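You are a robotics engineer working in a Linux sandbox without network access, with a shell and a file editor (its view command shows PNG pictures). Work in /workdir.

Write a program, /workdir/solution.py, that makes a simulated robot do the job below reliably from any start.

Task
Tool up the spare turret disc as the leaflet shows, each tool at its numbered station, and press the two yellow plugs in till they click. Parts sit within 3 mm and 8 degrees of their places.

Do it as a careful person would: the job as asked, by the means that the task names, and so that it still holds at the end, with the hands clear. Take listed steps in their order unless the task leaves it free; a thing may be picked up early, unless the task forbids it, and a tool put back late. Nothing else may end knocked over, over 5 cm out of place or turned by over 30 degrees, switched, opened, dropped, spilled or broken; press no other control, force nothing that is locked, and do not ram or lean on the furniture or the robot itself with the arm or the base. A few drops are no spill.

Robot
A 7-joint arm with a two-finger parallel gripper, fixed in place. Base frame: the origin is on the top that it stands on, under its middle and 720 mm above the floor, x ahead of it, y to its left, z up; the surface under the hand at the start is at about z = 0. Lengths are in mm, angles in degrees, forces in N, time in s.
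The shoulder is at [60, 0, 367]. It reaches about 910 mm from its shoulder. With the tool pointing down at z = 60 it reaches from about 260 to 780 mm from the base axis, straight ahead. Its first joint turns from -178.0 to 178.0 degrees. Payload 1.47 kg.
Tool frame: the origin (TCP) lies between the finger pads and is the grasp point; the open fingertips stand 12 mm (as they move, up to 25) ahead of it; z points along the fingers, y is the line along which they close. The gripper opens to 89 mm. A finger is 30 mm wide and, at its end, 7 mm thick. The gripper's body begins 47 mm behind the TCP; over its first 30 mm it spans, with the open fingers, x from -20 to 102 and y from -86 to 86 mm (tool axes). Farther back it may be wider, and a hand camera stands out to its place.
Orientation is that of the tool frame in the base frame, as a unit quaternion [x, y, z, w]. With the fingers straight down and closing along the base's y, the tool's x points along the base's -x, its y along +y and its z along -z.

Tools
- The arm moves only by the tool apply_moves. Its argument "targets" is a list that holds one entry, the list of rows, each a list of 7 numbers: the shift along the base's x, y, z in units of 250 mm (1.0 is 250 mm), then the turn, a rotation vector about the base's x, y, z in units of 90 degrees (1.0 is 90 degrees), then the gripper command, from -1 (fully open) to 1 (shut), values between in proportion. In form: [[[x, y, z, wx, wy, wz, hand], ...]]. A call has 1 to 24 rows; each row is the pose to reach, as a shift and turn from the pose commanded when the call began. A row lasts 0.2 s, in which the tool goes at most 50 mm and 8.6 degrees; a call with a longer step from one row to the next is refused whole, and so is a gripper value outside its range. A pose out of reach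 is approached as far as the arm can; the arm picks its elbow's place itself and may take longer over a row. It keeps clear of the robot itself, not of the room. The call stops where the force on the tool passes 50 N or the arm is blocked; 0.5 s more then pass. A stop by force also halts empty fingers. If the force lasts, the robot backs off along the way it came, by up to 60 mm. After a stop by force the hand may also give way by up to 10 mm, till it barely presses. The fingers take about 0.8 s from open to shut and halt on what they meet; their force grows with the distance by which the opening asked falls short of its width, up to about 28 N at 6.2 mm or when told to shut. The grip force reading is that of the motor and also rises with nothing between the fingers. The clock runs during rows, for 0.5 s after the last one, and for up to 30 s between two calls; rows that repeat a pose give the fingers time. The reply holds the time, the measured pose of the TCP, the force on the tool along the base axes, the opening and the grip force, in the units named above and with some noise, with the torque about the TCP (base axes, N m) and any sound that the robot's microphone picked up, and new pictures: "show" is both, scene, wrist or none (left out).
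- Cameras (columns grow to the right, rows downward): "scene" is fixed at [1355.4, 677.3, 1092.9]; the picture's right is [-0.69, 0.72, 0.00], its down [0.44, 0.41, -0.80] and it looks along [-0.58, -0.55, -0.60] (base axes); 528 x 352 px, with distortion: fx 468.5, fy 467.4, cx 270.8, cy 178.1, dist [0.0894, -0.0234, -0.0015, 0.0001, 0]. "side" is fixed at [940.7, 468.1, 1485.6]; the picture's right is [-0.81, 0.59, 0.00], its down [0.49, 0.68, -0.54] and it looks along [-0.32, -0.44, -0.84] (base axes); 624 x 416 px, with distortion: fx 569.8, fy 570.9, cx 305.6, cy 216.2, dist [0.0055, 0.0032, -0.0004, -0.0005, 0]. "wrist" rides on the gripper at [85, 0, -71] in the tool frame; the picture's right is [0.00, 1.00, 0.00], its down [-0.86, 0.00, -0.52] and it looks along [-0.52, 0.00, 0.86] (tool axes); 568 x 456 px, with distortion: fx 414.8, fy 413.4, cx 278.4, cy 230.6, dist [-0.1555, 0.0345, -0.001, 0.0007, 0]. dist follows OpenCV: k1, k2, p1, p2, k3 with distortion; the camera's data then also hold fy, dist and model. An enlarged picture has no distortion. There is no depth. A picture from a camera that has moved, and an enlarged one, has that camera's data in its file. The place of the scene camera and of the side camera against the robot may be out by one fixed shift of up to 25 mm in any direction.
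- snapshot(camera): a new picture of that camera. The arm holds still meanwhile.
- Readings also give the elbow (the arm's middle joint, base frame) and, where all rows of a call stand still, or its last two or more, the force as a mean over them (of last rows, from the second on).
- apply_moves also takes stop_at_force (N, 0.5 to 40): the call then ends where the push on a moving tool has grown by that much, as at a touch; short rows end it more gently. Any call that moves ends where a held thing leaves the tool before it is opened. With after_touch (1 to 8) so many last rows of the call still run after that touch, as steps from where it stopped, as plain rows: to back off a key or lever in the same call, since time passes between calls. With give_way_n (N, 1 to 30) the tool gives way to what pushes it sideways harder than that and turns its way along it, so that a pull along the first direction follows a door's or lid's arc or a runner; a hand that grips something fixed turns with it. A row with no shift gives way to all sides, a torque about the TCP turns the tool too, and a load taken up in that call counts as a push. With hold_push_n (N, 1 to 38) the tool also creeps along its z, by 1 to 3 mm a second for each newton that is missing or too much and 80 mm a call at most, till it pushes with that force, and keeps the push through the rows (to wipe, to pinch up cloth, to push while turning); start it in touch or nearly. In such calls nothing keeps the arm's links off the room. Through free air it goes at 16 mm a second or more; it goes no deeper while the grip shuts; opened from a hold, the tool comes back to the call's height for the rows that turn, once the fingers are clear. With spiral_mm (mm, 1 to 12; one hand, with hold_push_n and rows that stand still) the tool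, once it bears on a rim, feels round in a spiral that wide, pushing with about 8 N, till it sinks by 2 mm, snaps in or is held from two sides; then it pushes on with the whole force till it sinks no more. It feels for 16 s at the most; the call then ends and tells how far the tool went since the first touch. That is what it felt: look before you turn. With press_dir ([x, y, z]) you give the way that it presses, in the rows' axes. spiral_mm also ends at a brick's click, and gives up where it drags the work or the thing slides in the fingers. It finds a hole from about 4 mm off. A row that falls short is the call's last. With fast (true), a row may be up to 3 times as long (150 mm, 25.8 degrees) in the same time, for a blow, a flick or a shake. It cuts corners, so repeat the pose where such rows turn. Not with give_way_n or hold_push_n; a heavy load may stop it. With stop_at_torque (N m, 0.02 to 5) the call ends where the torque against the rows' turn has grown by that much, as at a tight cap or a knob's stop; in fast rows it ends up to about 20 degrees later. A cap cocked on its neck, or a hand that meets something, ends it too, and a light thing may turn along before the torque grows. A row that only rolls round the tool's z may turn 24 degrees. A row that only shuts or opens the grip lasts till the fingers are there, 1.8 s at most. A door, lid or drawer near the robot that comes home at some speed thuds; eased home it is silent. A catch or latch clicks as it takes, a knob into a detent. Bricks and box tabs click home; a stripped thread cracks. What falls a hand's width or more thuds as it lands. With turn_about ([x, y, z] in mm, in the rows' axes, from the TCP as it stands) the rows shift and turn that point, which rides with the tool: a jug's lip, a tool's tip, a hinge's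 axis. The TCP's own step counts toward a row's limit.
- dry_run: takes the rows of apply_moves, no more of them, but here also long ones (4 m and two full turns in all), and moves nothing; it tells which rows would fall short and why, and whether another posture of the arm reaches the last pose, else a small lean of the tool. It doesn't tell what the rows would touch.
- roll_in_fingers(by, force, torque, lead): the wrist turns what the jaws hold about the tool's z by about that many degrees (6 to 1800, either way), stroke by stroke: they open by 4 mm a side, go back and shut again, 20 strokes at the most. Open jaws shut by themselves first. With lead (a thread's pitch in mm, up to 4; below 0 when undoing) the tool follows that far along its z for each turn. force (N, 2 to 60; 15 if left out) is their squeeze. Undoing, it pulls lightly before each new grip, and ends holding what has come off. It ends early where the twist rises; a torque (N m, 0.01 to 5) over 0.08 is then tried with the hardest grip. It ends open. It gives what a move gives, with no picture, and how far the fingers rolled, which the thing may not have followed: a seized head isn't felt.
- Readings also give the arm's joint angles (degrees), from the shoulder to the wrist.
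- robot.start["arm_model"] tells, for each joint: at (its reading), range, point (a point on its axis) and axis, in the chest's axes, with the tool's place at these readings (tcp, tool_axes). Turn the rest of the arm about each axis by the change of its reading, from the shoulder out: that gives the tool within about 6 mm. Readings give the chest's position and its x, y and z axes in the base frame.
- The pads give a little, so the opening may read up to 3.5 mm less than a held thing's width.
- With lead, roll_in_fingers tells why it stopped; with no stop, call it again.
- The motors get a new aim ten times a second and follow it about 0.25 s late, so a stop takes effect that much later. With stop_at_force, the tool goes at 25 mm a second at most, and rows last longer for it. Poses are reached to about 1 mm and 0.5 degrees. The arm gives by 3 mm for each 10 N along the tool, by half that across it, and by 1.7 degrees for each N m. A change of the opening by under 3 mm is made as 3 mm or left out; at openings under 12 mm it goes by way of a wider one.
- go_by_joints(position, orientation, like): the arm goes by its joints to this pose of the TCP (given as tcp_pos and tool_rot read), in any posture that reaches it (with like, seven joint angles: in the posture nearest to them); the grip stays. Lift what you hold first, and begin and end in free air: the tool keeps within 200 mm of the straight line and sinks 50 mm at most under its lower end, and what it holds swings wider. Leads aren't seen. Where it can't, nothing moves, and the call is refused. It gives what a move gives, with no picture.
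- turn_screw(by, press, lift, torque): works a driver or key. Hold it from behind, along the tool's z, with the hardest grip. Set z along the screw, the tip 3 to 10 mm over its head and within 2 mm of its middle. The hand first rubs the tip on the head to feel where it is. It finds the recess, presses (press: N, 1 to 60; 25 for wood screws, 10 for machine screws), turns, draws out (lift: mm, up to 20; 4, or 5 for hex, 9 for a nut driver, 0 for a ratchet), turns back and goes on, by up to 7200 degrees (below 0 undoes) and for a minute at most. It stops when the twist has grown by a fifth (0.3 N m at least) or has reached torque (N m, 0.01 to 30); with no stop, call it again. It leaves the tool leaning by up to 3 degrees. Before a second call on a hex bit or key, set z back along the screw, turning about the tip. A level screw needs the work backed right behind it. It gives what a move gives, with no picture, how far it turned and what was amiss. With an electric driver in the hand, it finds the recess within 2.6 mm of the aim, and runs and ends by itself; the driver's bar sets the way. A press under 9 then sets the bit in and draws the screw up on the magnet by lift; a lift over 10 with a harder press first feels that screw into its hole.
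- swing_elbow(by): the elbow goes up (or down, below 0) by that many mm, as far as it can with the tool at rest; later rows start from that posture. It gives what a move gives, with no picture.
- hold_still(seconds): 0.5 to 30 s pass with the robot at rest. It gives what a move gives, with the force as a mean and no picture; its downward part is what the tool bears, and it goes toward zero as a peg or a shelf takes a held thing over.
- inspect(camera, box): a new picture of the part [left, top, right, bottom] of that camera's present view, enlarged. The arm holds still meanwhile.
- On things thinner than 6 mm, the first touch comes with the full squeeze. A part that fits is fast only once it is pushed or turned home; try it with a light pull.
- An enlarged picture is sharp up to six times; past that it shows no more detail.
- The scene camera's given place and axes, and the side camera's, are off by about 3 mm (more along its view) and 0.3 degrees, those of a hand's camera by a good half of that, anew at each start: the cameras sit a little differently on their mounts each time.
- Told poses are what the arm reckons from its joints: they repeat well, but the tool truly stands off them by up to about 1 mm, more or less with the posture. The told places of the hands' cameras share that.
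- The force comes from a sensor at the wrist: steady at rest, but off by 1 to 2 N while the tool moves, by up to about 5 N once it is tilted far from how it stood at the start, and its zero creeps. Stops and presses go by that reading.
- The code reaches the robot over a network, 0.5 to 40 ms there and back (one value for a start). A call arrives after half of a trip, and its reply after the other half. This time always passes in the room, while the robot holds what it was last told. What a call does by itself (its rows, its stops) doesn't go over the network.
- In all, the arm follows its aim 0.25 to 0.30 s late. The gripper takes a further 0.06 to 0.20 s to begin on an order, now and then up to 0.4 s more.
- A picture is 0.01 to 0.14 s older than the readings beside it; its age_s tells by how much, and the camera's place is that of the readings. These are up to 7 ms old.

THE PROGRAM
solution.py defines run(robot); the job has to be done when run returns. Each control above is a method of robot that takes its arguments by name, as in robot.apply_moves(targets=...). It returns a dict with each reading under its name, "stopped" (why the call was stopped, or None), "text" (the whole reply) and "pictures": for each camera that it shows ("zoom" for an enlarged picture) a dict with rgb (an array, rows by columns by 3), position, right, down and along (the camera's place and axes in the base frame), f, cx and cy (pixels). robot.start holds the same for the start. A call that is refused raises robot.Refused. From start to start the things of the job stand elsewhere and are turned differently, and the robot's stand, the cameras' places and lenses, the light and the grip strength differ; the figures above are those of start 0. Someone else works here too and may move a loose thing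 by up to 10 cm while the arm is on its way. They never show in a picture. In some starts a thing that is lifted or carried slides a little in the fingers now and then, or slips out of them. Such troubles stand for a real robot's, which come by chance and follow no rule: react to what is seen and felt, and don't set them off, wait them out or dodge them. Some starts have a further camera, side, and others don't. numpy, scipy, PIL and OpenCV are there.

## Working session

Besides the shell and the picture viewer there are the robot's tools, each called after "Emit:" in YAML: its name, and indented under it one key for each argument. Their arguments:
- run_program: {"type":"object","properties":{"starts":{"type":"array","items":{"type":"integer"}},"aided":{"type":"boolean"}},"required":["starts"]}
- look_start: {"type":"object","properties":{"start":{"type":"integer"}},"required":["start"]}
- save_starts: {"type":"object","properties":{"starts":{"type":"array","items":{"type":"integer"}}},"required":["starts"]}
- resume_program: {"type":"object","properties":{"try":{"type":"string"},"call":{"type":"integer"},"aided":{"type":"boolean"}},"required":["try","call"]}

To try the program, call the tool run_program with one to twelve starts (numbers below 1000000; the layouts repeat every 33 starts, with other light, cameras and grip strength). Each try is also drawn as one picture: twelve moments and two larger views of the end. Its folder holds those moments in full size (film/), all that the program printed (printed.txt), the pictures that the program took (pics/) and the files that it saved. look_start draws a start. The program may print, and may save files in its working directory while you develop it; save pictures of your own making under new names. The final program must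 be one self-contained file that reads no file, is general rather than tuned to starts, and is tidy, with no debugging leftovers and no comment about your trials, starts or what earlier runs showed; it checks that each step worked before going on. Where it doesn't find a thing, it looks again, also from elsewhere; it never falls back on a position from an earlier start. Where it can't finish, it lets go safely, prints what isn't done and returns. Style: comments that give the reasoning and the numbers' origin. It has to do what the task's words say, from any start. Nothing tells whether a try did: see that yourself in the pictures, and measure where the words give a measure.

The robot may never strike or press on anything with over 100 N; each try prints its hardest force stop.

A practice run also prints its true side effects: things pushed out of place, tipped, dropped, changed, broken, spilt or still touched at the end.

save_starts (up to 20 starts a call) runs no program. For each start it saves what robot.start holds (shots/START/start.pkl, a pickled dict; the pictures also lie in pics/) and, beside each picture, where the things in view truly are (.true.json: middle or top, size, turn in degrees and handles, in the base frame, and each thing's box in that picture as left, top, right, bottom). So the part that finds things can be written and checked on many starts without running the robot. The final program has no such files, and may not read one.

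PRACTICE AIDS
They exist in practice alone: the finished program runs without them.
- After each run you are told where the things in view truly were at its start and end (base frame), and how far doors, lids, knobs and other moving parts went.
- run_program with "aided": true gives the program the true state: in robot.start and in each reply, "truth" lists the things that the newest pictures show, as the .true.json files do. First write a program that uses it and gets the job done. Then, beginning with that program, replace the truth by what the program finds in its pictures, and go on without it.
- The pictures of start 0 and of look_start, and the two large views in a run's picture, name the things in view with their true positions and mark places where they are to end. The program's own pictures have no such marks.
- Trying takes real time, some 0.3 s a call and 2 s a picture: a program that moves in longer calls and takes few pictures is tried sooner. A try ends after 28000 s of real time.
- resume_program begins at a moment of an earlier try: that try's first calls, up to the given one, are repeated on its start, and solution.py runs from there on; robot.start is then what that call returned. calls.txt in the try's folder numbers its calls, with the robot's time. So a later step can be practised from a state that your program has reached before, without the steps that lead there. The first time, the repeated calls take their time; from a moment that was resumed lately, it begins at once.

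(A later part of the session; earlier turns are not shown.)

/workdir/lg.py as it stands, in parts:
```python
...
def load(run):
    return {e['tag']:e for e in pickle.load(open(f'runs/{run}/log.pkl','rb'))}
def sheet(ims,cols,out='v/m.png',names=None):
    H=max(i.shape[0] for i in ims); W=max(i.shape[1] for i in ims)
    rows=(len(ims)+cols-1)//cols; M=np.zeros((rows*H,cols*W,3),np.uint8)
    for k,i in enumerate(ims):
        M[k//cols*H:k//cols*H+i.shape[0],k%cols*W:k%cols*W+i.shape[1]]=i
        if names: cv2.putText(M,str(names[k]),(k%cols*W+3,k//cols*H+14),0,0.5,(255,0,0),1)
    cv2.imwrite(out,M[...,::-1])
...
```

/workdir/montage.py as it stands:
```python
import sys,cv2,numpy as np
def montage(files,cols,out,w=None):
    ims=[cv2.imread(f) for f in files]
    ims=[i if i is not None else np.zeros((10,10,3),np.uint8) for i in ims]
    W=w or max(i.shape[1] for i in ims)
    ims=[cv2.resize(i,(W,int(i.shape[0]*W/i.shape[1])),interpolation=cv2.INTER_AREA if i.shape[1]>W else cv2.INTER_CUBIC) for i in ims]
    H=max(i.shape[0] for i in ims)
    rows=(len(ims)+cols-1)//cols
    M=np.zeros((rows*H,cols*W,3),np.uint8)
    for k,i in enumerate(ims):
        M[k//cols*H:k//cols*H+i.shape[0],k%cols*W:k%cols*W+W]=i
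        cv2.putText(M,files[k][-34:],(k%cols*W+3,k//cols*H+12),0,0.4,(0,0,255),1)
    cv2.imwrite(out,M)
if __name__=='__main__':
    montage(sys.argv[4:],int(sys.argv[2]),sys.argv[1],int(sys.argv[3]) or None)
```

View /workdir/v/m.png

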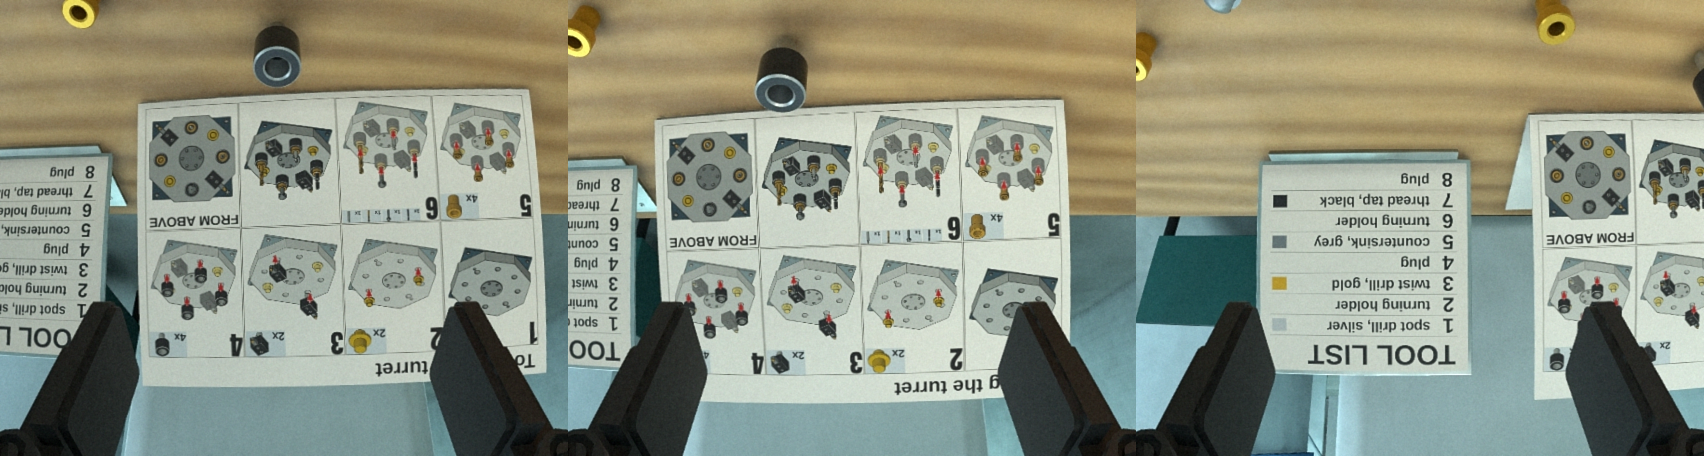

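```bash
cd /workdir; ls; ls src runs
```

```text
dev_measure.py
lg.py
montage.py
pics
runs
shots
solution.py
src
start0
t1.py
v
runs:
002_start1
004_start0
005_start0
006_start0
007_start2
007_start25
008_start0

src:
10_geom.py
explore_lib.py
```

```bash
cd /workdir; cat src/10_geom.py; cat src/explore_lib.py; cat lg.py
```

```text
import itertools
from dataclasses import dataclass

import cv2
import numpy as np
from scipy.spatial.transform import Rotation

# Lengths are in mm, angles in degrees, forces in N.  A pose is a 4x4 matrix.

# ------------------------------------------------------------------ geometry

X, Y, Z = np.eye(3)


def pose(at=(0, 0, 0), rot=None):
    T = np.eye(4)
    T[:3, 3] = at
    if rot is not None:
        T[:3, :3] = rot
    return T


def turn(axis, angle):
    return Rotation.from_rotvec(np.asarray(axis) * angle, degrees=True).as_matrix()


def inverse(T):
    return pose(-T[:3, :3].T @ T[:3, 3], T[:3, :3].T)


def place(T, points):
    """Points as the pose, or each pose of a stack, puts them."""
    points = np.asarray(points, float)
    if points.ndim == 1:
        return T[..., :3, :3] @ points + T[..., :3, 3]
    return points @ np.swapaxes(T[..., :3, :3], -1, -2) + T[..., None, :3, 3]


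def nudged(T, about, twist):
    """The pose turned round the point `about` by twist[3:] (radians) and shifted by twist[:3]."""
    R = Rotation.from_rotvec(twist[3:]).as_matrix()
    return pose(about + twist[:3] - R @ about, R) @ T


def norm(v):
    return np.sqrt((v * v).sum(-1))


def unit(v):
    return v / np.maximum(norm(v), 1e-9)[..., None]


def angle_between(a, b):
    return np.degrees(np.arccos(np.clip((a * b).sum(-1), -1, 1)))


def heading(v):
    return np.degrees(np.arctan2(v[..., 1], v[..., 0]))


def wrap(angle):
    return (angle + 180) % 360 - 180


def ring(radius, z, at=(0, 0), n=24):
    a = (np.arange(n) + 0.5) * 2 * np.pi / n
    return np.column_stack([at[0] + radius * np.cos(a), at[1] + radius * np.sin(a), np.full(n, z)])


class Piece:
    """A convex solid: a skin over a stack of rings, each counter-clockwise from above.

    `paints` names the finish of the bottom, of each band between two rings, and of the top.
    """

    def __init__(self, rings, paints):
        self.rings = rings = np.asarray(rings, float)
        self.paints = [paints] * (len(rings) + 1) if isinstance(paints, str) else paints
        ahead = np.roll(rings, -1, axis=1)
        self.quads = np.stack([rings[:-1], ahead[:-1], ahead[1:], rings[1:]], axis=2)
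        self.normals = unit(np.cross(ahead[1:] - rings[:-1], rings[1:] - ahead[:-1]))
        self.caps = [unit(np.cross(r[1] - r[0], r[2] - r[1])) * s for r, s in ((rings[0], -1), (rings[-1], 1))]
        self.faces = [(rings[0][::-1], self.caps[0], self.paints[0]), (rings[-1], self.caps[1], self.paints[-1])]
        for band, normals, paint in zip(self.quads, self.normals, self.paints[1:]):
            self.faces += [(quad, normal, paint) for quad, normal in zip(band, normals)]
        self.planes = np.array([[*normal, -normal @ corners[0]] for corners, normal, _ in self.faces]).T

    def distance(self, points):
        """Signed distance; too small off the edges, which errs on the safe side."""
        return (points @ self.planes[:3] + self.planes[3]).max(-1)

    def edges(self):
        """Each edge's two ends and the normals of the two faces that meet there."""
        count = self.rings.shape[1]
        around = [np.tile(self.caps[0], (count, 1)), *self.normals, np.tile(self.caps[1], (count, 1))]
        for k, corners in enumerate(self.rings):
            yield from zip(corners, np.roll(corners, -1, axis=0), around[k], around[k + 1])
        for k, normals in enumerate(self.normals):
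            yield from zip(self.rings[k], self.rings[k + 1], normals, np.roll(normals, 1, axis=0))


class Lathe(Piece):
    """A convex turned solid, from its outline as (radius, height) pairs."""

    def __init__(self, outline, paints, at=(0, 0)):
        super().__init__([ring(r, z, at) for r, z in outline], paints)
        self.at = at
        outline = np.array(outline, float)
        out = unit(np.diff(outline, axis=0)[:, ::-1] * [1, -1])
        self.lines = [(*n, -n @ p) for n, p in zip(out, outline)]
        self.low, self.high = outline[0, 1], outline[-1, 1]

    def distance(self, points):
        r, z = np.hypot(points[..., 0] - self.at[0], points[..., 1] - self.at[1]), points[..., 2]
        d = np.maximum(self.low - z, z - self.high)
        for nr, nz, offset in self.lines:
            d = np.maximum(d, nr * r + nz * z + offset)
        return d


def prism(outline, low, high, paints):
    return Piece([[(x, y, z) for x, y in outline] for z in (low, high)], paints)


def block(xs, ys, zs, paints):
    return prism([(xs[0], ys[0]), (xs[1], ys[0]), (xs[1], ys[1]), (xs[0], ys[1])], *zs, paints)


@dataclass
class Mark:
    """A round patch on an upper face: a hole, its chamfer, a screw head."""
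    at: tuple
    radius: float
    paint: str


class Shape:
    """Convex pieces and marks, with the points on their edges and faces that pictures are matched to."""

    def __init__(self, name, pieces, marks=(), step=2.5):
        self.name, self.pieces, self.marks, self.step = name, pieces, marks, step
        self.corners = np.vstack([p.rings.reshape(-1, 3) for p in pieces])
        self.middle = (self.corners.min(0) + self.corners.max(0)) / 2
        self.radius = norm(self.corners - self.middle).max()
        self._sample_edges()

    def distance(self, points):
        return np.min([p.distance(points) for p in self.pieces], axis=0)

    def hidden(self, points, ways):
        """Which points the shape itself hides from someone looking back along `ways`."""
        steps = np.geomspace(1.2, 2 * self.radius, 14)
        return self.distance(points[..., None, :] + steps[:, None] * ways[..., None, :]).min(-1) < -0.25

    def _sample_edges(self):
        edges = [edge for piece in self.pieces for edge in piece.edges()]
        for mark in self.marks:
            # Scaled so that the sides' middles, where the samples lie, are on the circle.
            rim = ring(mark.radius / np.cos(np.pi / 20), mark.at[2], mark.at, 20)
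            edges += [(a, b, Z, Z) for a, b in zip(rim, np.roll(rim, -1, axis=0))]
        rows = []
        for a, b, one, other in edges:
            length = norm(b - a)
            count = int(length / self.step + 0.71) or 1
            # Facets of a round face meet at 15 degrees; they show as an edge only in outline.
            crease = not 1e-3 < angle_between(one, other) < 20
            rows += [[*(a + (b - a) * (k + 0.5) / count), *((b - a) / length), *one, *other, crease, length / count]
                     for k in range(count)]
        self.edge_rows = np.array(rows)

    def seen_edges(self, eye):
        """Points, directions and lengths of the edges that show from `eye`, in the shape's frame."""
        rows = self.edge_rows
        ways = unit(eye - rows[:, :3])
        one, other = (ways * rows[:, 6:9]).sum(1), (ways * rows[:, 9:12]).sum(1)
        shows = (one * other < 0) | ((rows[:, 12] > 0) & (np.maximum(one, other) > 0))
        rows, ways = rows[shows], ways[shows]
        rows = rows[~self.hidden(rows[:, :3], ways)]
        return rows[:, :3], rows[:, 3:6], rows[:, 13]
import numpy as np, pickle, time
from scipy.spatial.transform import Rotation as Rot
def Rz(d): return Rot.from_euler('z',d,degrees=True).as_matrix()
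def Ry(d): return Rot.from_euler('y',d,degrees=True).as_matrix()
def toolR(yaw,pitch=0):
    """yaw: direction of the camera side (tool +x); pitch>0: fingers point toward the camera side (camera up)"""
    return Rz(yaw)@Ry(-pitch)@np.diag([1.,-1,-1])
CAM=np.array([85,0,-71.]); ALONG=np.array([-.516,0,.856])
def view(target,yaw,pitch,dist):
    R=toolR(yaw,pitch)
    return np.array(target,float)-R@(ALONG*dist+CAM),R
class Bot:
    def __init__(s,robot):
        s.r=robot; s.last=robot.start; s.p=np.array(robot.start['tcp_pos'],float); s.R=Rot.from_quat(robot.start['tool_rot']).as_matrix(); s.g=-1; s.log=[]
    def joints(s,p,R,like=None):
        kw={} if like is None else dict(like=list(map(float,like)))
        r=s.r.go_by_joints(position=list(map(float,p)),orientation=Rot.from_matrix(R).as_quat().tolist(),**kw)
        s.p=np.array(p,float); s.R=R; s.last=r; return r
    def move(s,p=None,R=None,g=None,step=45,hold=0,**kw):
        p=s.p if p is None else np.array(p,float); R=s.R if R is None else R
        g=s.g if g is None else g
        w=Rot.from_matrix(R@s.R.T).as_rotvec(degrees=True); d=p-s.p
        n=max(1,int(np.ceil(max(np.linalg.norm(d)/step,np.linalg.norm(w)/8.3))))
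        rows=[[*(d*k/n/250),*(w*k/n/90),g] for k in range(1,n+1)]
        rows+=[rows[-1]]*hold
        r=s.r.apply_moves(targets=[[list(map(float,x)) for x in rows]],**kw)
        s.g=g; s.last=r
        if r['stopped']:
            s.p=np.array(r['tcp_pos']); s.R=Rot.from_quat(r['tool_rot']).as_matrix()
        else: s.p=p; s.R=R
        return r
    def snap(s,tag,cam='wrist',box=None):
        r=s.r.snapshot(camera=cam) if box is None else s.r.inspect(camera=cam,box=list(box))
        pic=r['pictures'][cam if box is None else 'zoom']
        s.log.append(dict(tag=tag,pic=pic,state={k:v for k,v in s.last.items() if k not in('pictures',)},truth=r.get('truth')))
        return pic
    def save(s): pickle.dump(s.log,open('log.pkl','wb'))
def proj(pic,P):
    d=np.asarray(P,float)-pic['position']; z=d@pic['along']; x=d@pic['right']/z; y=d@pic['down']/z
    k=pic.get('dist')
    if k is not None:
        r2=x*x+y*y; s=1+k[0]*r2+k[1]*r2*r2+k[4]*r2**3
        x,y=x*s+2*k[2]*x*y+k[3]*(r2+2*x*x), y*s+k[2]*(r2+2*y*y)+2*k[3]*x*y
    return np.stack([pic['f']*x+pic['cx'],pic.get('fy',pic['f'])*y+pic['cy']],-1)
def natural(p,R):
    az=np.degrees(np.arctan2(p[1],p[0]-60)); yaw=np.degrees(np.arctan2(R[1,0],R[0,0]))
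    return [az,20,0,110,0,50,(az-yaw+180)%360-180]
import pickle,cv2,numpy as np
def load(run):
    return {e['tag']:e for e in pickle.load(open(f'runs/{run}/log.pkl','rb'))}
def sheet(ims,cols,out='v/m.png',names=None):
    H=max(i.shape[0] for i in ims); W=max(i.shape[1] for i in ims)
    rows=(len(ims)+cols-1)//cols; M=np.zeros((rows*H,cols*W,3),np.uint8)
    for k,i in enumerate(ims):
        M[k//cols*H:k//cols*H+i.shape[0],k%cols*W:k%cols*W+i.shape[1]]=i
        if names: cv2.putText(M,str(names[k]),(k%cols*W+3,k//cols*H+14),0,0.5,(255,0,0),1)
    cv2.imwrite(out,M[...,::-1])
exec(open('/workdir/src/explore_lib.py').read())
def rect(pic,O,ex,ey,xr,yr,s,grid=10,lab=20):
    xs=np.arange(xr[0],xr[1],1/s); ys=np.arange(yr[0],yr[1],1/s)
    P=np.array(O,float)+xs[None,:,None]*np.array(ex)+ys[:,None,None]*np.array(ey)
    u=proj(pic,P).astype(np.float32)
    im=cv2.remap(pic['rgb'],u[...,0],u[...,1],cv2.INTER_CUBIC)
    if grid:
        ov=im.copy()
        for x in np.arange(np.ceil(xr[0]/grid)*grid,xr[1],grid):
            cv2.line(ov,(int((x-xr[0])*s),0),(int((x-xr[0])*s),im.shape[0]),(255,0,0) if x%lab==0 else (0,255,255),1)
            if x%lab==0: cv2.putText(im,'%d'%x,(int((x-xr[0])*s)+2,12),0,.4,(255,0,0),1);cv2.putText(ov,'%d'%x,(int((x-xr[0])*s)+2,12),0,.4,(255,0,0),1)
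        for y in np.arange(np.ceil(yr[0]/grid)*grid,yr[1],grid):
            cv2.line(ov,(0,int((y-yr[0])*s)),(im.shape[1],int((y-yr[0])*s)),(255,0,0) if y%lab==0 else (0,255,255),1)
            if y%lab==0: cv2.putText(im,'%d'%y,(2,int((y-yr[0])*s)-2),0,.4,(255,0,0),1);cv2.putText(ov,'%d'%y,(2,int((y-yr[0])*s)-2),0,.4,(255,0,0),1)
        im=cv2.addWeighted(im,.7,ov,.3,0)
    return im
```

View /workdir/start0/pics/000_side.png

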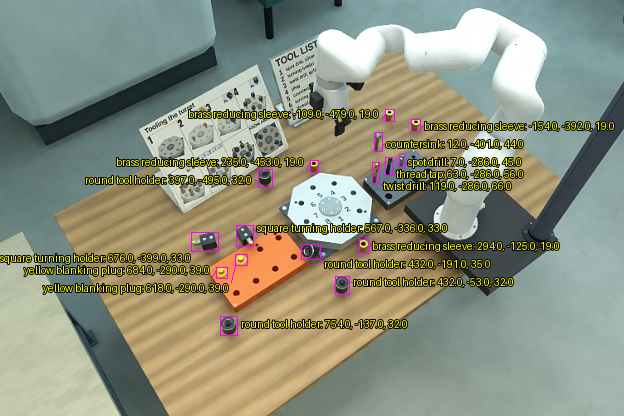

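```bash
cd /workdir; cat dev_measure.py; cat solution.py; ls shots/0 shots/0/pics; python3 -c "
import json;d=json.load(open('shots/0/pics/000_side.true.json'));print(json.dumps(d)[:3500])"
```

```text
from lg import *
exec(open('src/10_geom.py').read())
class V:
    def __init__(s,pic):
        s.pic=pic; s.C=np.array(pic['position']); s.R=np.array([pic['right'],pic['down'],pic['along']])
        s.img=cv2.GaussianBlur(np.log(pic['rgb'].astype(np.float32)+40),(0,0),0.8)
    def project(s,P,cal):
        c=(P-s.C)@s.R.T-cal[:3]; c=c@Rotation.from_rotvec(cal[3:]/200).as_matrix()
        return proj(s.pic,c@s.R+s.C)
    def search(s,u,n,L):
        st=np.arange(-L-1,L+1.01,.5); t=n[:,::-1]*[1,-1]; prof=0
        for o in (-1.5,0,1.5):
            q=(u[:,None]+st[None,:,None]*n[:,None]+o*t[:,None]).astype(np.float32)
            prof=prof+cv2.remap(s.img,q[...,0],q[...,1],cv2.INTER_LINEAR,borderMode=cv2.BORDER_REPLICATE)/3
        g=norm(prof[:,2:]-prof[:,:-2]); st=st[1:-1]
        pk=np.zeros_like(g); pk[:,1:-1]=g[:,1:-1]*((g[:,1:-1]>=g[:,2:])&(g[:,1:-1]>=g[:,:-2]))
        k=np.clip((np.minimum(pk,.15)*np.exp(-st**2/(2*(L*.6)**2))).argmax(1),1,len(st)-2); i=np.arange(len(k))
        a,b,c=g[i,k-1],g[i,k],g[i,k+1]; off=st[k]+np.clip(.25*(a-c)/np.minimum(a-2*b+c,-1e-6),-.5,.5)
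        return off,np.clip((pk[i,k]-.015)/.06,0,1)
def measure(items,cal0=np.zeros(6),calsig=0,Ls=(8,6,4,3,2,2,2),out='v/m.png',show=True):
    """items: list of (make,dims dict name->(val,sigma),T,posesig,views)"""
    names=[];x=[];sig=[]
    for j,(mk,dims,T,ps,views) in enumerate(items):
        for k,(v,s) in dims.items(): names.append((j,k)); x.append(v); sig.append(s)
        for k in range(6): names.append((j,k)); x.append(0); sig.append(ps[k])
    for k in range(6): names.append(('cal',k)); x.append(cal0[k]); sig.append(calsig*(1 if k<3 else .5))
    x=np.array(x,float); x0=x.copy(); sig=np.array(sig,float)+1e-6
    def build(j,x):
        mk,dims,T,ps,views=items[j]; d={k:x[names.index((j,k))] for k in dims}; tw=np.array([x[names.index((j,k))] for k in range(6)]); tw[3:]=np.radians(tw[3:])
        return mk(**d),nudged(T,T[:3,3],tw)
    for L in Ls:
        A=[];b=[];W=[];ims=[]
        for j,it in enumerate(items):
            S,T=build(j,x); alt={}
            for i,nm in enumerate(names):
                if nm[0]==j and sig[i]>1e-5:
                    y=x.copy(); y[i]+=1e-4; alt[i]=build(j,y)
            for v in it[4]:
                cal=x[-6:]; P,D,_=S.seen_edges(place(inverse(T),v.C))
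                idx=np.array([np.flatnonzero((S.edge_rows[:,:3]==p).all(1))[0] for p in P])
                Pw=place(T,P); u=v.project(Pw,cal); t=v.project(place(T,P+.1*D),cal)-u; n=unit(t)[:,::-1]*[1,-1]
                h,w=v.img.shape[:2]; ok=(u[:,0]>3)&(u[:,0]<w-3)&(u[:,1]>3)&(u[:,1]<h-3)&(Pw[:,2]>getattr(S,'floor',-1))&((Pw-v.C)@v.R[2]>30)
                if 'dist' in v.pic: ok&=~((u[:,1]>295)&((u[:,0]<145)|(u[:,0]>420)))&(norm(((Pw-v.C)@v.R.T)[:,:2])<1.1*((Pw-v.C)@v.R[2]))
                u,n,idx,Pw=u[ok],n[ok],idx[ok],Pw[ok]
                if not len(u): continue
                off,wt=v.search(u,n,L); J=np.zeros((len(u),len(x)))
                for i,(S2,T2) in alt.items():
                    if len(S2.edge_rows)==len(S.edge_rows): J[:,i]=((v.project(place(T2,S2.edge_rows[idx,:3]),cal)-u)*n).sum(1)/1e-4
                for k in range(6):
                    c=cal.copy(); c[k]+=1e-4; J[:,len(x)-6+k]=((v.project(Pw,c)-u)*n).sum(1)/1e-4
                A.append(J);b.append(off);W.append(wt)
                im=cv2.resize(v.pic['rgb'],None,fx=2,fy=2,interpolation=cv2.INTER_CUBIC); im=(255*(im/255)**.8).astype(np.uint8)
                for p,o,w_ in zip(u,off,wt): cv2.circle(im,(int((p[0]*2+.5)*8),int((p[1]*2+.5)*8)),12,(0,255,0) if abs(o)<1 and w_>.3 else (255,0,0),-1,cv2.LINE_AA,3)
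                ims.append(cv2.resize(im,None,fx=.5,fy=.5,interpolation=cv2.INTER_AREA))
        A=np.vstack(A);b=np.hstack(b);W=np.hstack(W); d=np.zeros(len(x))
        for _ in range(8):
            w=W/(1+((b-A@d)/(L*.3))**2)
            d=np.linalg.solve(A.T@(A*w[:,None])*.3+np.diag(1/sig**2),A.T@(b*w)*.3+(x0-x)/sig**2)
        x+=d
    for j,it in enumerate(items):
        S,T=build(j,x); print(S.name,{k:round(float(x[names.index((j,k))]),2) for k in it[1]},T[:3,3].round(2),Rotation.from_matrix(T[:3,:3]).as_euler('ZYX',degrees=True).round(1))
    print('cal',x[-6:].round(2),'med',np.median(abs(b[W>.5])).round(2))
    if show: sheet(ims[:show] if show>1 else ims,3,out)
    return x[-6:]
def disc(top=46,flat=125,R=90,hr=9.4,hub=36,hz=4,pr=4.3,pR=107,bx=108,bz=8):
    return Shape('disc',[Piece([ring(flat/np.cos(np.pi/8),z,n=8) for z in (bz,top)],'a'),Lathe([(hub,top),(hub,top+hz)],'a'),block((-bx,bx),(-bx,bx),(0,bz),'a')],
      [Mark((R*np.cos(a),R*np.sin(a),top),hr,'h') for a in np.radians(np.arange(0,360,45))]+[Mark((pR*np.cos(a),pR*np.sin(a),top),pr,'h') for a in np.radians([45,225])],step=5)
def orange(top=36,hx=129,hy=76,p=66,y=40,hr=9.4,pr=4.3,py=57):
    return Shape('orange',[block((-hx,hx),(-hy,hy),(0,top),'a')],[Mark((p*k,y,top),hr,'h') for k in (-1.5,-.5,.5,1.5)]+[Mark((p*k,-y,top),hr,'h') for k in (-1.5,-.5)]+[Mark((p*k,-py,top),pr,'h') for k in (-1.5,-.5)],step=5)
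def grey(top=32,hx=108,hy=62,p=56,y=36,hr=11.2,tr=7.2):
    return Shape('grey',[block((-hx,hx),(-hy,hy),(0,top),'a')],[Mark((p*k,y,top),hr,'h') for k in (-1.5,-.5,.5,1.5)]+[Mark((p*k,-y,top),tr,'h') for k in (-1.5,)],step=5)
import inspect
def dims(f,s=1,**over): return {k:(over.get(k,p.default),s) if not isinstance(over.get(k),tuple) else over[k] for k,p in inspect.signature(f).parameters.items()}
def rnd(sr=8,sc=1.5,br=20,z1=30,top=64,ch=1.5,bore=10.3,bo=12):
    return Shape('round',[Lathe([(sr-sc,0),(sr,sc),(sr,z1)],'s'),Lathe([(br,z1),(br,top-ch),(br-ch,top)],'b')],[Mark((0,0,top),bo,'s'),Mark((0,0,top-1.5),bore,'h')],step=2.3)
def sleeve(sr=10,sc=1,cr=14,z1=26,top=38,ch=1,bore=6.3,bo=7.8):
    return Shape('sleeve',[Lathe([(sr-sc,0),(sr,sc),(sr,z1)],'s'),Lathe([(cr,z1),(cr,top-ch),(cr-ch,top)],'b')],[Mark((0,0,top),bo,'s'),Mark((0,0,top-1.5),bore,'h')],step=2.3)
def plug(fr=16,fz=18,kr=9,top=34,ch=1):
    return Shape('plug',[Lathe([(fr,14),(fr,fz)],'s'),Lathe([(kr,fz),(kr,top-ch),(kr-ch,top)],'b')],step=2.3)
def square(xa=-22,xb=22,hy=18,top=64,z1=30,sr=8,px=17,pr=3,pz=20,bx=43,by=6,b0=49,b1=61,s1=10,s2=-10,scr=4.3):
    return Shape('square',[Lathe([(sr-1.5,0),(sr,1.5),(sr,z1)],'s'),block((xa,xb),(-hy,hy),(z1,top),'b'),Lathe([(pr-.8,pz),(pr,pz+.8),(pr,z1)],'s',(px,0)),block((xb,bx),(-by,by),(b0,b1),'s')],[Mark((s1,0,top+.7),scr,'s'),Mark((s2,0,top+.7),scr,'s')],step=2.3)
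def csk(sr=6,z1=64,hr=12.5,z2=68,z3=74,top=87):
    return Shape('csk',[Lathe([(sr-1,0),(sr,1),(sr,z1)],'s'),Lathe([(sr,z1),(hr,z2),(hr,z3),(.3,top)],'b')],step=2.3)
import numpy as np, pickle, time
from scipy.spatial.transform import Rotation as Rot
def Rz(d): return Rot.from_euler('z',d,degrees=True).as_matrix()
def Ry(d): return Rot.from_euler('y',d,degrees=True).as_matrix()
def toolR(yaw,pitch=0):
    """yaw: direction of the camera side (tool +x); pitch>0: fingers point toward the camera side (camera up)"""
    return Rz(yaw)@Ry(-pitch)@np.diag([1.,-1,-1])
CAM=np.array([85,0,-71.]); ALONG=np.array([-.516,0,.856])
def view(target,yaw,pitch,dist):
    R=toolR(yaw,pitch)
    return np.array(target,float)-R@(ALONG*dist+CAM),R
class Bot:
    def __init__(s,robot):
        s.r=robot; s.last=robot.start; s.p=np.array(robot.start['tcp_pos'],float); s.R=Rot.from_quat(robot.start['tool_rot']).as_matrix(); s.g=-1; s.log=[]
    def joints(s,p,R,like=None):
        kw={} if like is None else dict(like=list(map(float,like)))
        r=s.r.go_by_joints(position=list(map(float,p)),orientation=Rot.from_matrix(R).as_quat().tolist(),**kw)
        s.p=np.array(p,float); s.R=R; s.last=r; return r
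    def move(s,p=None,R=None,g=None,step=45,hold=0,**kw):
        p=s.p if p is None else np.array(p,float); R=s.R if R is None else R
        g=s.g if g is None else g
        w=Rot.from_matrix(R@s.R.T).as_rotvec(degrees=True); d=p-s.p
        n=max(1,int(np.ceil(max(np.linalg.norm(d)/step,np.linalg.norm(w)/8.3))))
        rows=[[*(d*k/n/250),*(w*k/n/90),g] for k in range(1,n+1)]
        rows+=[rows[-1]]*hold
        r=s.r.apply_moves(targets=[[list(map(float,x)) for x in rows]],**kw)
        s.g=g; s.last=r
        if r['stopped']:
            s.p=np.array(r['tcp_pos']); s.R=Rot.from_quat(r['tool_rot']).as_matrix()
        else: s.p=p; s.R=R
        return r
    def snap(s,tag,cam='wrist',box=None):
        r=s.r.snapshot(camera=cam) if box is None else s.r.inspect(camera=cam,box=list(box))
        pic=r['pictures'][cam if box is None else 'zoom']
        s.log.append(dict(tag=tag,pic=pic,state={k:v for k,v in s.last.items() if k not in('pictures',)},truth=r.get('truth')))
        return pic
    def save(s): pickle.dump(s.log,open('log.pkl','wb'))
def proj(pic,P):
    d=np.asarray(P,float)-pic['position']; z=d@pic['along']; x=d@pic['right']/z; y=d@pic['down']/z
    k=pic.get('dist')
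    if k is not None:
        r2=x*x+y*y; s=1+k[0]*r2+k[1]*r2*r2+k[4]*r2**3
        x,y=x*s+2*k[2]*x*y+k[3]*(r2+2*x*x), y*s+k[2]*(r2+2*y*y)+2*k[3]*x*y
    return np.stack([pic['f']*x+pic['cx'],pic.get('fy',pic['f'])*y+pic['cy']],-1)
def natural(p,R):
    az=np.degrees(np.arctan2(p[1],p[0]-60)); yaw=np.degrees(np.arctan2(R[1,0],R[0,0]))
    return [az,20,0,110,0,50,(az-yaw+180)%360-180]
def run(robot):
    b=Bot(robot); t0=time.time(); out=open('out.txt','w')
    def P(*a): print(*a,file=out,flush=True)
    def st(tag,r): P(tag,r['tcp_pos'],r['wrist_force'],r['finger_gap'],r['grasp_force'],r['joint angles'],'STOP' if r['stopped'] else '',{k:v for k,v in r.items() if k not in('pictures','truth','text','tcp_pos','tool_rot','wrist_force','finger_gap','grasp_force','joint angles','elbow','chest position','chest axes','moment','time','mean force') and v is not None and 'joints allow' not in k})
    D=np.array([300,-281.5,0]); p=D+[0,0,240]; R=toolR(-50)
    b.joints(p,R,natural(p,R))
    for y in (-50,40,100,-50,-140,-200):
        b.move(R=toolR(y),hold=1); st('cal',b.last); b.snap('cal%d'%y)
    b.move(R=toolR(-50),g=1); b.move(hold=5); b.snap('closed')
    def touch(tag,x,y,z):
        b.move([x,y,150]); b.move([x,y,z+33]); r=b.move([x,y,z+18],step=1,stop_at_force=3); st(tag,r); r=robot.hold_still(seconds=.5); st(tag,r); b.move([x,y,150])
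    touch('disc',300+100,-281.5+40,48); touch('table',360,-100,0); touch('orange',520,-250,36)
    def gap(g): return 1-2*g/89
    def pick(tag,x,y,z,yaw,w):
        b.move([b.p[0],b.p[1],230]); b.move([x,y,230],toolR(yaw),g=gap(w+20)); b.move([x,y,z+70],hold=1); b.snap(tag+'hover'); b.move([x,y,z+10]); st(tag+' down',b.move([x,y,z],step=5,stop_at_force=8))
        st(tag+' shut',b.move(g=1,hold=3)); st(tag+' up',b.move([x,y,z+50])); st(tag+' up',b.move([x,y,230]))
    def put(tag,x,y,z,depth,yaw,w,F=12):
        b.move([x,y,230],toolR(yaw)); st(tag+' hover',b.move([x,y,z+depth+12],hold=1)); b.snap(tag+'held')
        st(tag+' in',b.move([x,y,z-8],step=4,stop_at_force=F)); st(tag+' still',robot.hold_still(seconds=.5))
        if tag=='plug': st(tag+' press',b.move([x,y,z-12],step=2,stop_at_force=25)); P(b.last['text']); st(tag+' still',robot.hold_still(seconds=.5))
        b.snap(tag+'in'); st(tag+' open',b.move(g=gap(w+16),hold=3)); b.move(b.p+[0,0,70],hold=1); b.snap(tag+'after')
        P([t for t in b.log[-1]['truth'] if np.hypot(t['centre'][0]-x,t['centre'][1]-y)<20])
    S=lambda k:D[:2]+90*np.array([np.cos(np.radians(45+45*k)),np.sin(np.radians(45+45*k))])
    pick('plug',618,-290,43+25,-30,18); put('plug',*S(4),68+12,14,-60,18)
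    pick('square',676-13*np.cos(np.radians(19)),-399+13*np.sin(np.radians(19)),40+24,-19,36); put('square',*S(6),64+18,30,-45,36)
    pick('round',432,-53,40+24,-10,40); put('round',*S(1),64+18,30,-10,40)
    pick('sleeve',294,-125,28+25,-20,28); put('sleeve',*S(1),53+48+34-26,26,-10,28)
    pick('spot',7,-286,60+25,-90,12); put('spot',*S(1),85-5+56,38,-10,12)
    b.move(b.p+[0,0,50]);b.move([300,-281,280],toolR(-50),g=-1,hold=1); b.snap('end'); P(b.log[-1]['truth'])
    b.save(); print(time.time()-t0)
shots/0:
pics
start.pkl

shots/0/pics:
000_scene.json
000_scene.png
000_scene.true.json
000_side.json
000_side.png
000_side.true.json
000_wrist.json
000_wrist.png
000_wrist.true.json
{"time_s": 0.0, "things": [{"name": "round tool holder", "centre": [432.0, -191.0, 35.0], "size": [40.0, 40.0, 64.0], "yaw": -13.0, "tilt": 37, "foot_top_z": [-4.0, 75.0], "box": [301, 244, 320, 259]}, {"name": "brass reducing sleeve", "centre": [294.0, -125.0, 19.0], "size": [28.0, 28.0, 38.0], "yaw": 72.0, "tilt": 0, "foot_top_z": [0.0, 38.0], "box": [359, 239, 368, 253]}, {"name": "spot drill", "centre": [7.0, -286.0, 45.0], "size": [12.0, 12.0, 79.0], "yaw": 180.0, "tilt": 0, "foot_top_z": [5.0, 84.0], "box": [399, 154, 404, 166]}, {"name": "round tool holder", "centre": [432.0, -53.0, 32.0], "size": [40.0, 40.0, 64.0], "yaw": 12.0, "tilt": 0, "foot_top_z": [0.0, 64.0], "box": [335, 276, 349, 294]}, {"name": "brass reducing sleeve", "centre": [-109.0, -479.0, 19.0], "size": [28.0, 28.0, 38.0], "yaw": 75.0, "tilt": 0, "foot_top_z": [0.0, 38.0], "box": [385, 109, 394, 121]}, {"name": "twist drill", "centre": [119.0, -286.0, 66.0], "size": [12.0, 12.0, 121.0], "yaw": 180.0, "tilt": 0, "foot_top_z": [5.0, 126.0], "box": [372, 162, 379, 183]}, {"name": "round tool holder", "centre": [754.0, -137.0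, 32.0], "size": [40.0, 40.0, 64.0], "yaw": 8.0, "tilt": 0, "foot_top_z": [0.0, 64.0], "box": [220, 316, 237, 335]}, {"name": "brass reducing sleeve", "centre": [-154.0, -392.0, 19.0], "size": [28.0, 28.0, 38.0], "yaw": -99.0, "tilt": 0, "foot_top_z": [0.0, 38.0], "box": [411, 119, 420, 131]}, {"name": "countersink", "centre": [12.0, -401.0, 44.0], "size": [25.0, 25.0, 87.0], "yaw": 73.0, "tilt": 0, "foot_top_z": [0.0, 87.0], "box": [374, 132, 382, 151]}, {"name": "round tool holder", "centre": [397.0, -495.0, 32.0], "size": [40.0, 40.0, 64.0], "yaw": -135.0, "tilt": 0, "foot_top_z": [0.0, 64.0], "box": [258, 169, 272, 187]}, {"name": "brass reducing sleeve", "centre": [235.0, -453.0, 19.0], "size": [28.0, 28.0, 38.0], "yaw": 148.0, "tilt": 0, "foot_top_z": [0.0, 38.0], "box": [310, 160, 318, 172]}, {"name": "thread tap", "centre": [63.0, -286.0, 56.0], "size": [12.0, 12.0, 102.0], "yaw": 180.0, "tilt": 0, "foot_top_z": [5.0, 107.0], "box": [385, 157, 392, 175]}, {"name": "square turning holder", "centre": [676.0, -399.0, 33.0], "size": [70.0, 36.0, 65.0], "yaw": -19.0, "tilt": 0, "foot_top_z": [0.0, 65.0], "box": [191, 232, 218, 251]}, {"name": "square turning holder", "centre": [567.0, -336.0, 33.0], "size": [70.0, 36.0, 65.0], "yaw": 87.0, "tilt": 0, "foot_top_z": [0.0, 65.0], "box": [236, 225, 253, 246]}, {"name": "yellow blanking plug", "centre": [618.0, -290.0, 39.0], "size": [32.0, 32.0, 34.0], "yaw": 180.0, "tilt": 0, "foot_top_z": [22.0, 56.0], "box": [235, 254, 247, 265]}, {"name": "yellow blanking plug", "centre": [684.0, -290.0, 39.0], "size": [32.0, 32.0, 34.0], "yaw": 180.0, "tilt": 0, "foot_top_z": [22.0, 56.0], "box": [216, 267, 227, 278]}]}
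```

```bash
cd /workdir; python3 -c "
from lg import *
L=load('008_start0'); print(list(L))
sheet([L[k]['pic']['rgb'] for k in ('cal-50','cal100','squarehover','roundheld','spotheld','end')],3,'v/m.png')
import pickle
s=pickle.load(open('shots/0/start.pkl','rb'))
print({k:v for k,v in s.items() if k not in('pictures','text')})
"; python3 montage.py v/n.png 2 568 runs/004_start0/pics/006_wrist.png runs/005_start0/pics/002_wrist.png runs/005_start0/pics/013_wrist.png
```

```text
['cal-50', 'cal40', 'cal100', 'cal-140', 'cal-200', 'closed', 'plughover', 'plugheld', 'plugin', 'plugafter', 'squarehover', 'squareheld', 'squarein', 'squareafter', 'roundhover', 'roundheld', 'roundin', 'roundafter', 'sleevehover', 'sleeveheld', 'sleevein', 'sleeveafter', 'spothover', 'spotheld', 'spotin', 'spotafter', 'end']
{'stopped': None, 'time': 0.0, 'tcp_pos': [250.5, -368.3, 326.8], 'tool_rot': [-0.001, 1.0, 0.001, -0.001], 'wrist_force': [0.0, 0.0, 0.0], 'moment': [0.0, 0.0, 0.0], 'finger_gap': 89.0, 'grasp_force': 0.1, 'joint angles': [-66.9, -10.2, 4.0, 127.9, 0.8, 62.3, 116.6], 'elbow': [62.9, 2.0, 665.1], 'chest position': [-0.0, -0.1, 366.9], 'chest axes': [[1.0, -0.0004, 0.0], [0.0004, 1.0, 0.0], [0.0, 0.0, 1.0]], 'arm_model': {'at': [-66.85, -10.18, 4.02, 127.93, 0.78, 62.31, 116.62], 'range': [[-175.0, 175.0], [-116.0, 118.0], [-175.0, 175.0], [-3.0, 181.0], [-175.0, 175.0], [-95.0, 178.0], [-175.0, 175.0]], 'point': [[60.0, 0.0, 0.0], [60.0, 0.0, 0.0], [39.6, 47.6, 288.4], [63.3, 1.7, 297.7], [216.8, -300.8, 206.7], [216.8, -300.8, 206.7], [250.9, -368.5, 109.5]], 'axis': [[0.0, 0.0, 1.0], [0.9195, 0.3931, 0.0], [-0.0695, 0.1625, 0.9843], [0.8901, 0.4555, -0.0124], [0.3979, -0.7903, -0.466], [0.8931, 0.4499, -0.0003], [-0.0009, 0.0012, -1.0]], 'slides': [False, False, False, False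, False, False, False], 'tcp': [250.7, -368.3, -40.3], 'tool_axes': [[-1.0, -0.002, 0.0009], [-0.002, 1.0, 0.0012], [-0.0009, 0.0012, -1.0]]}}
```

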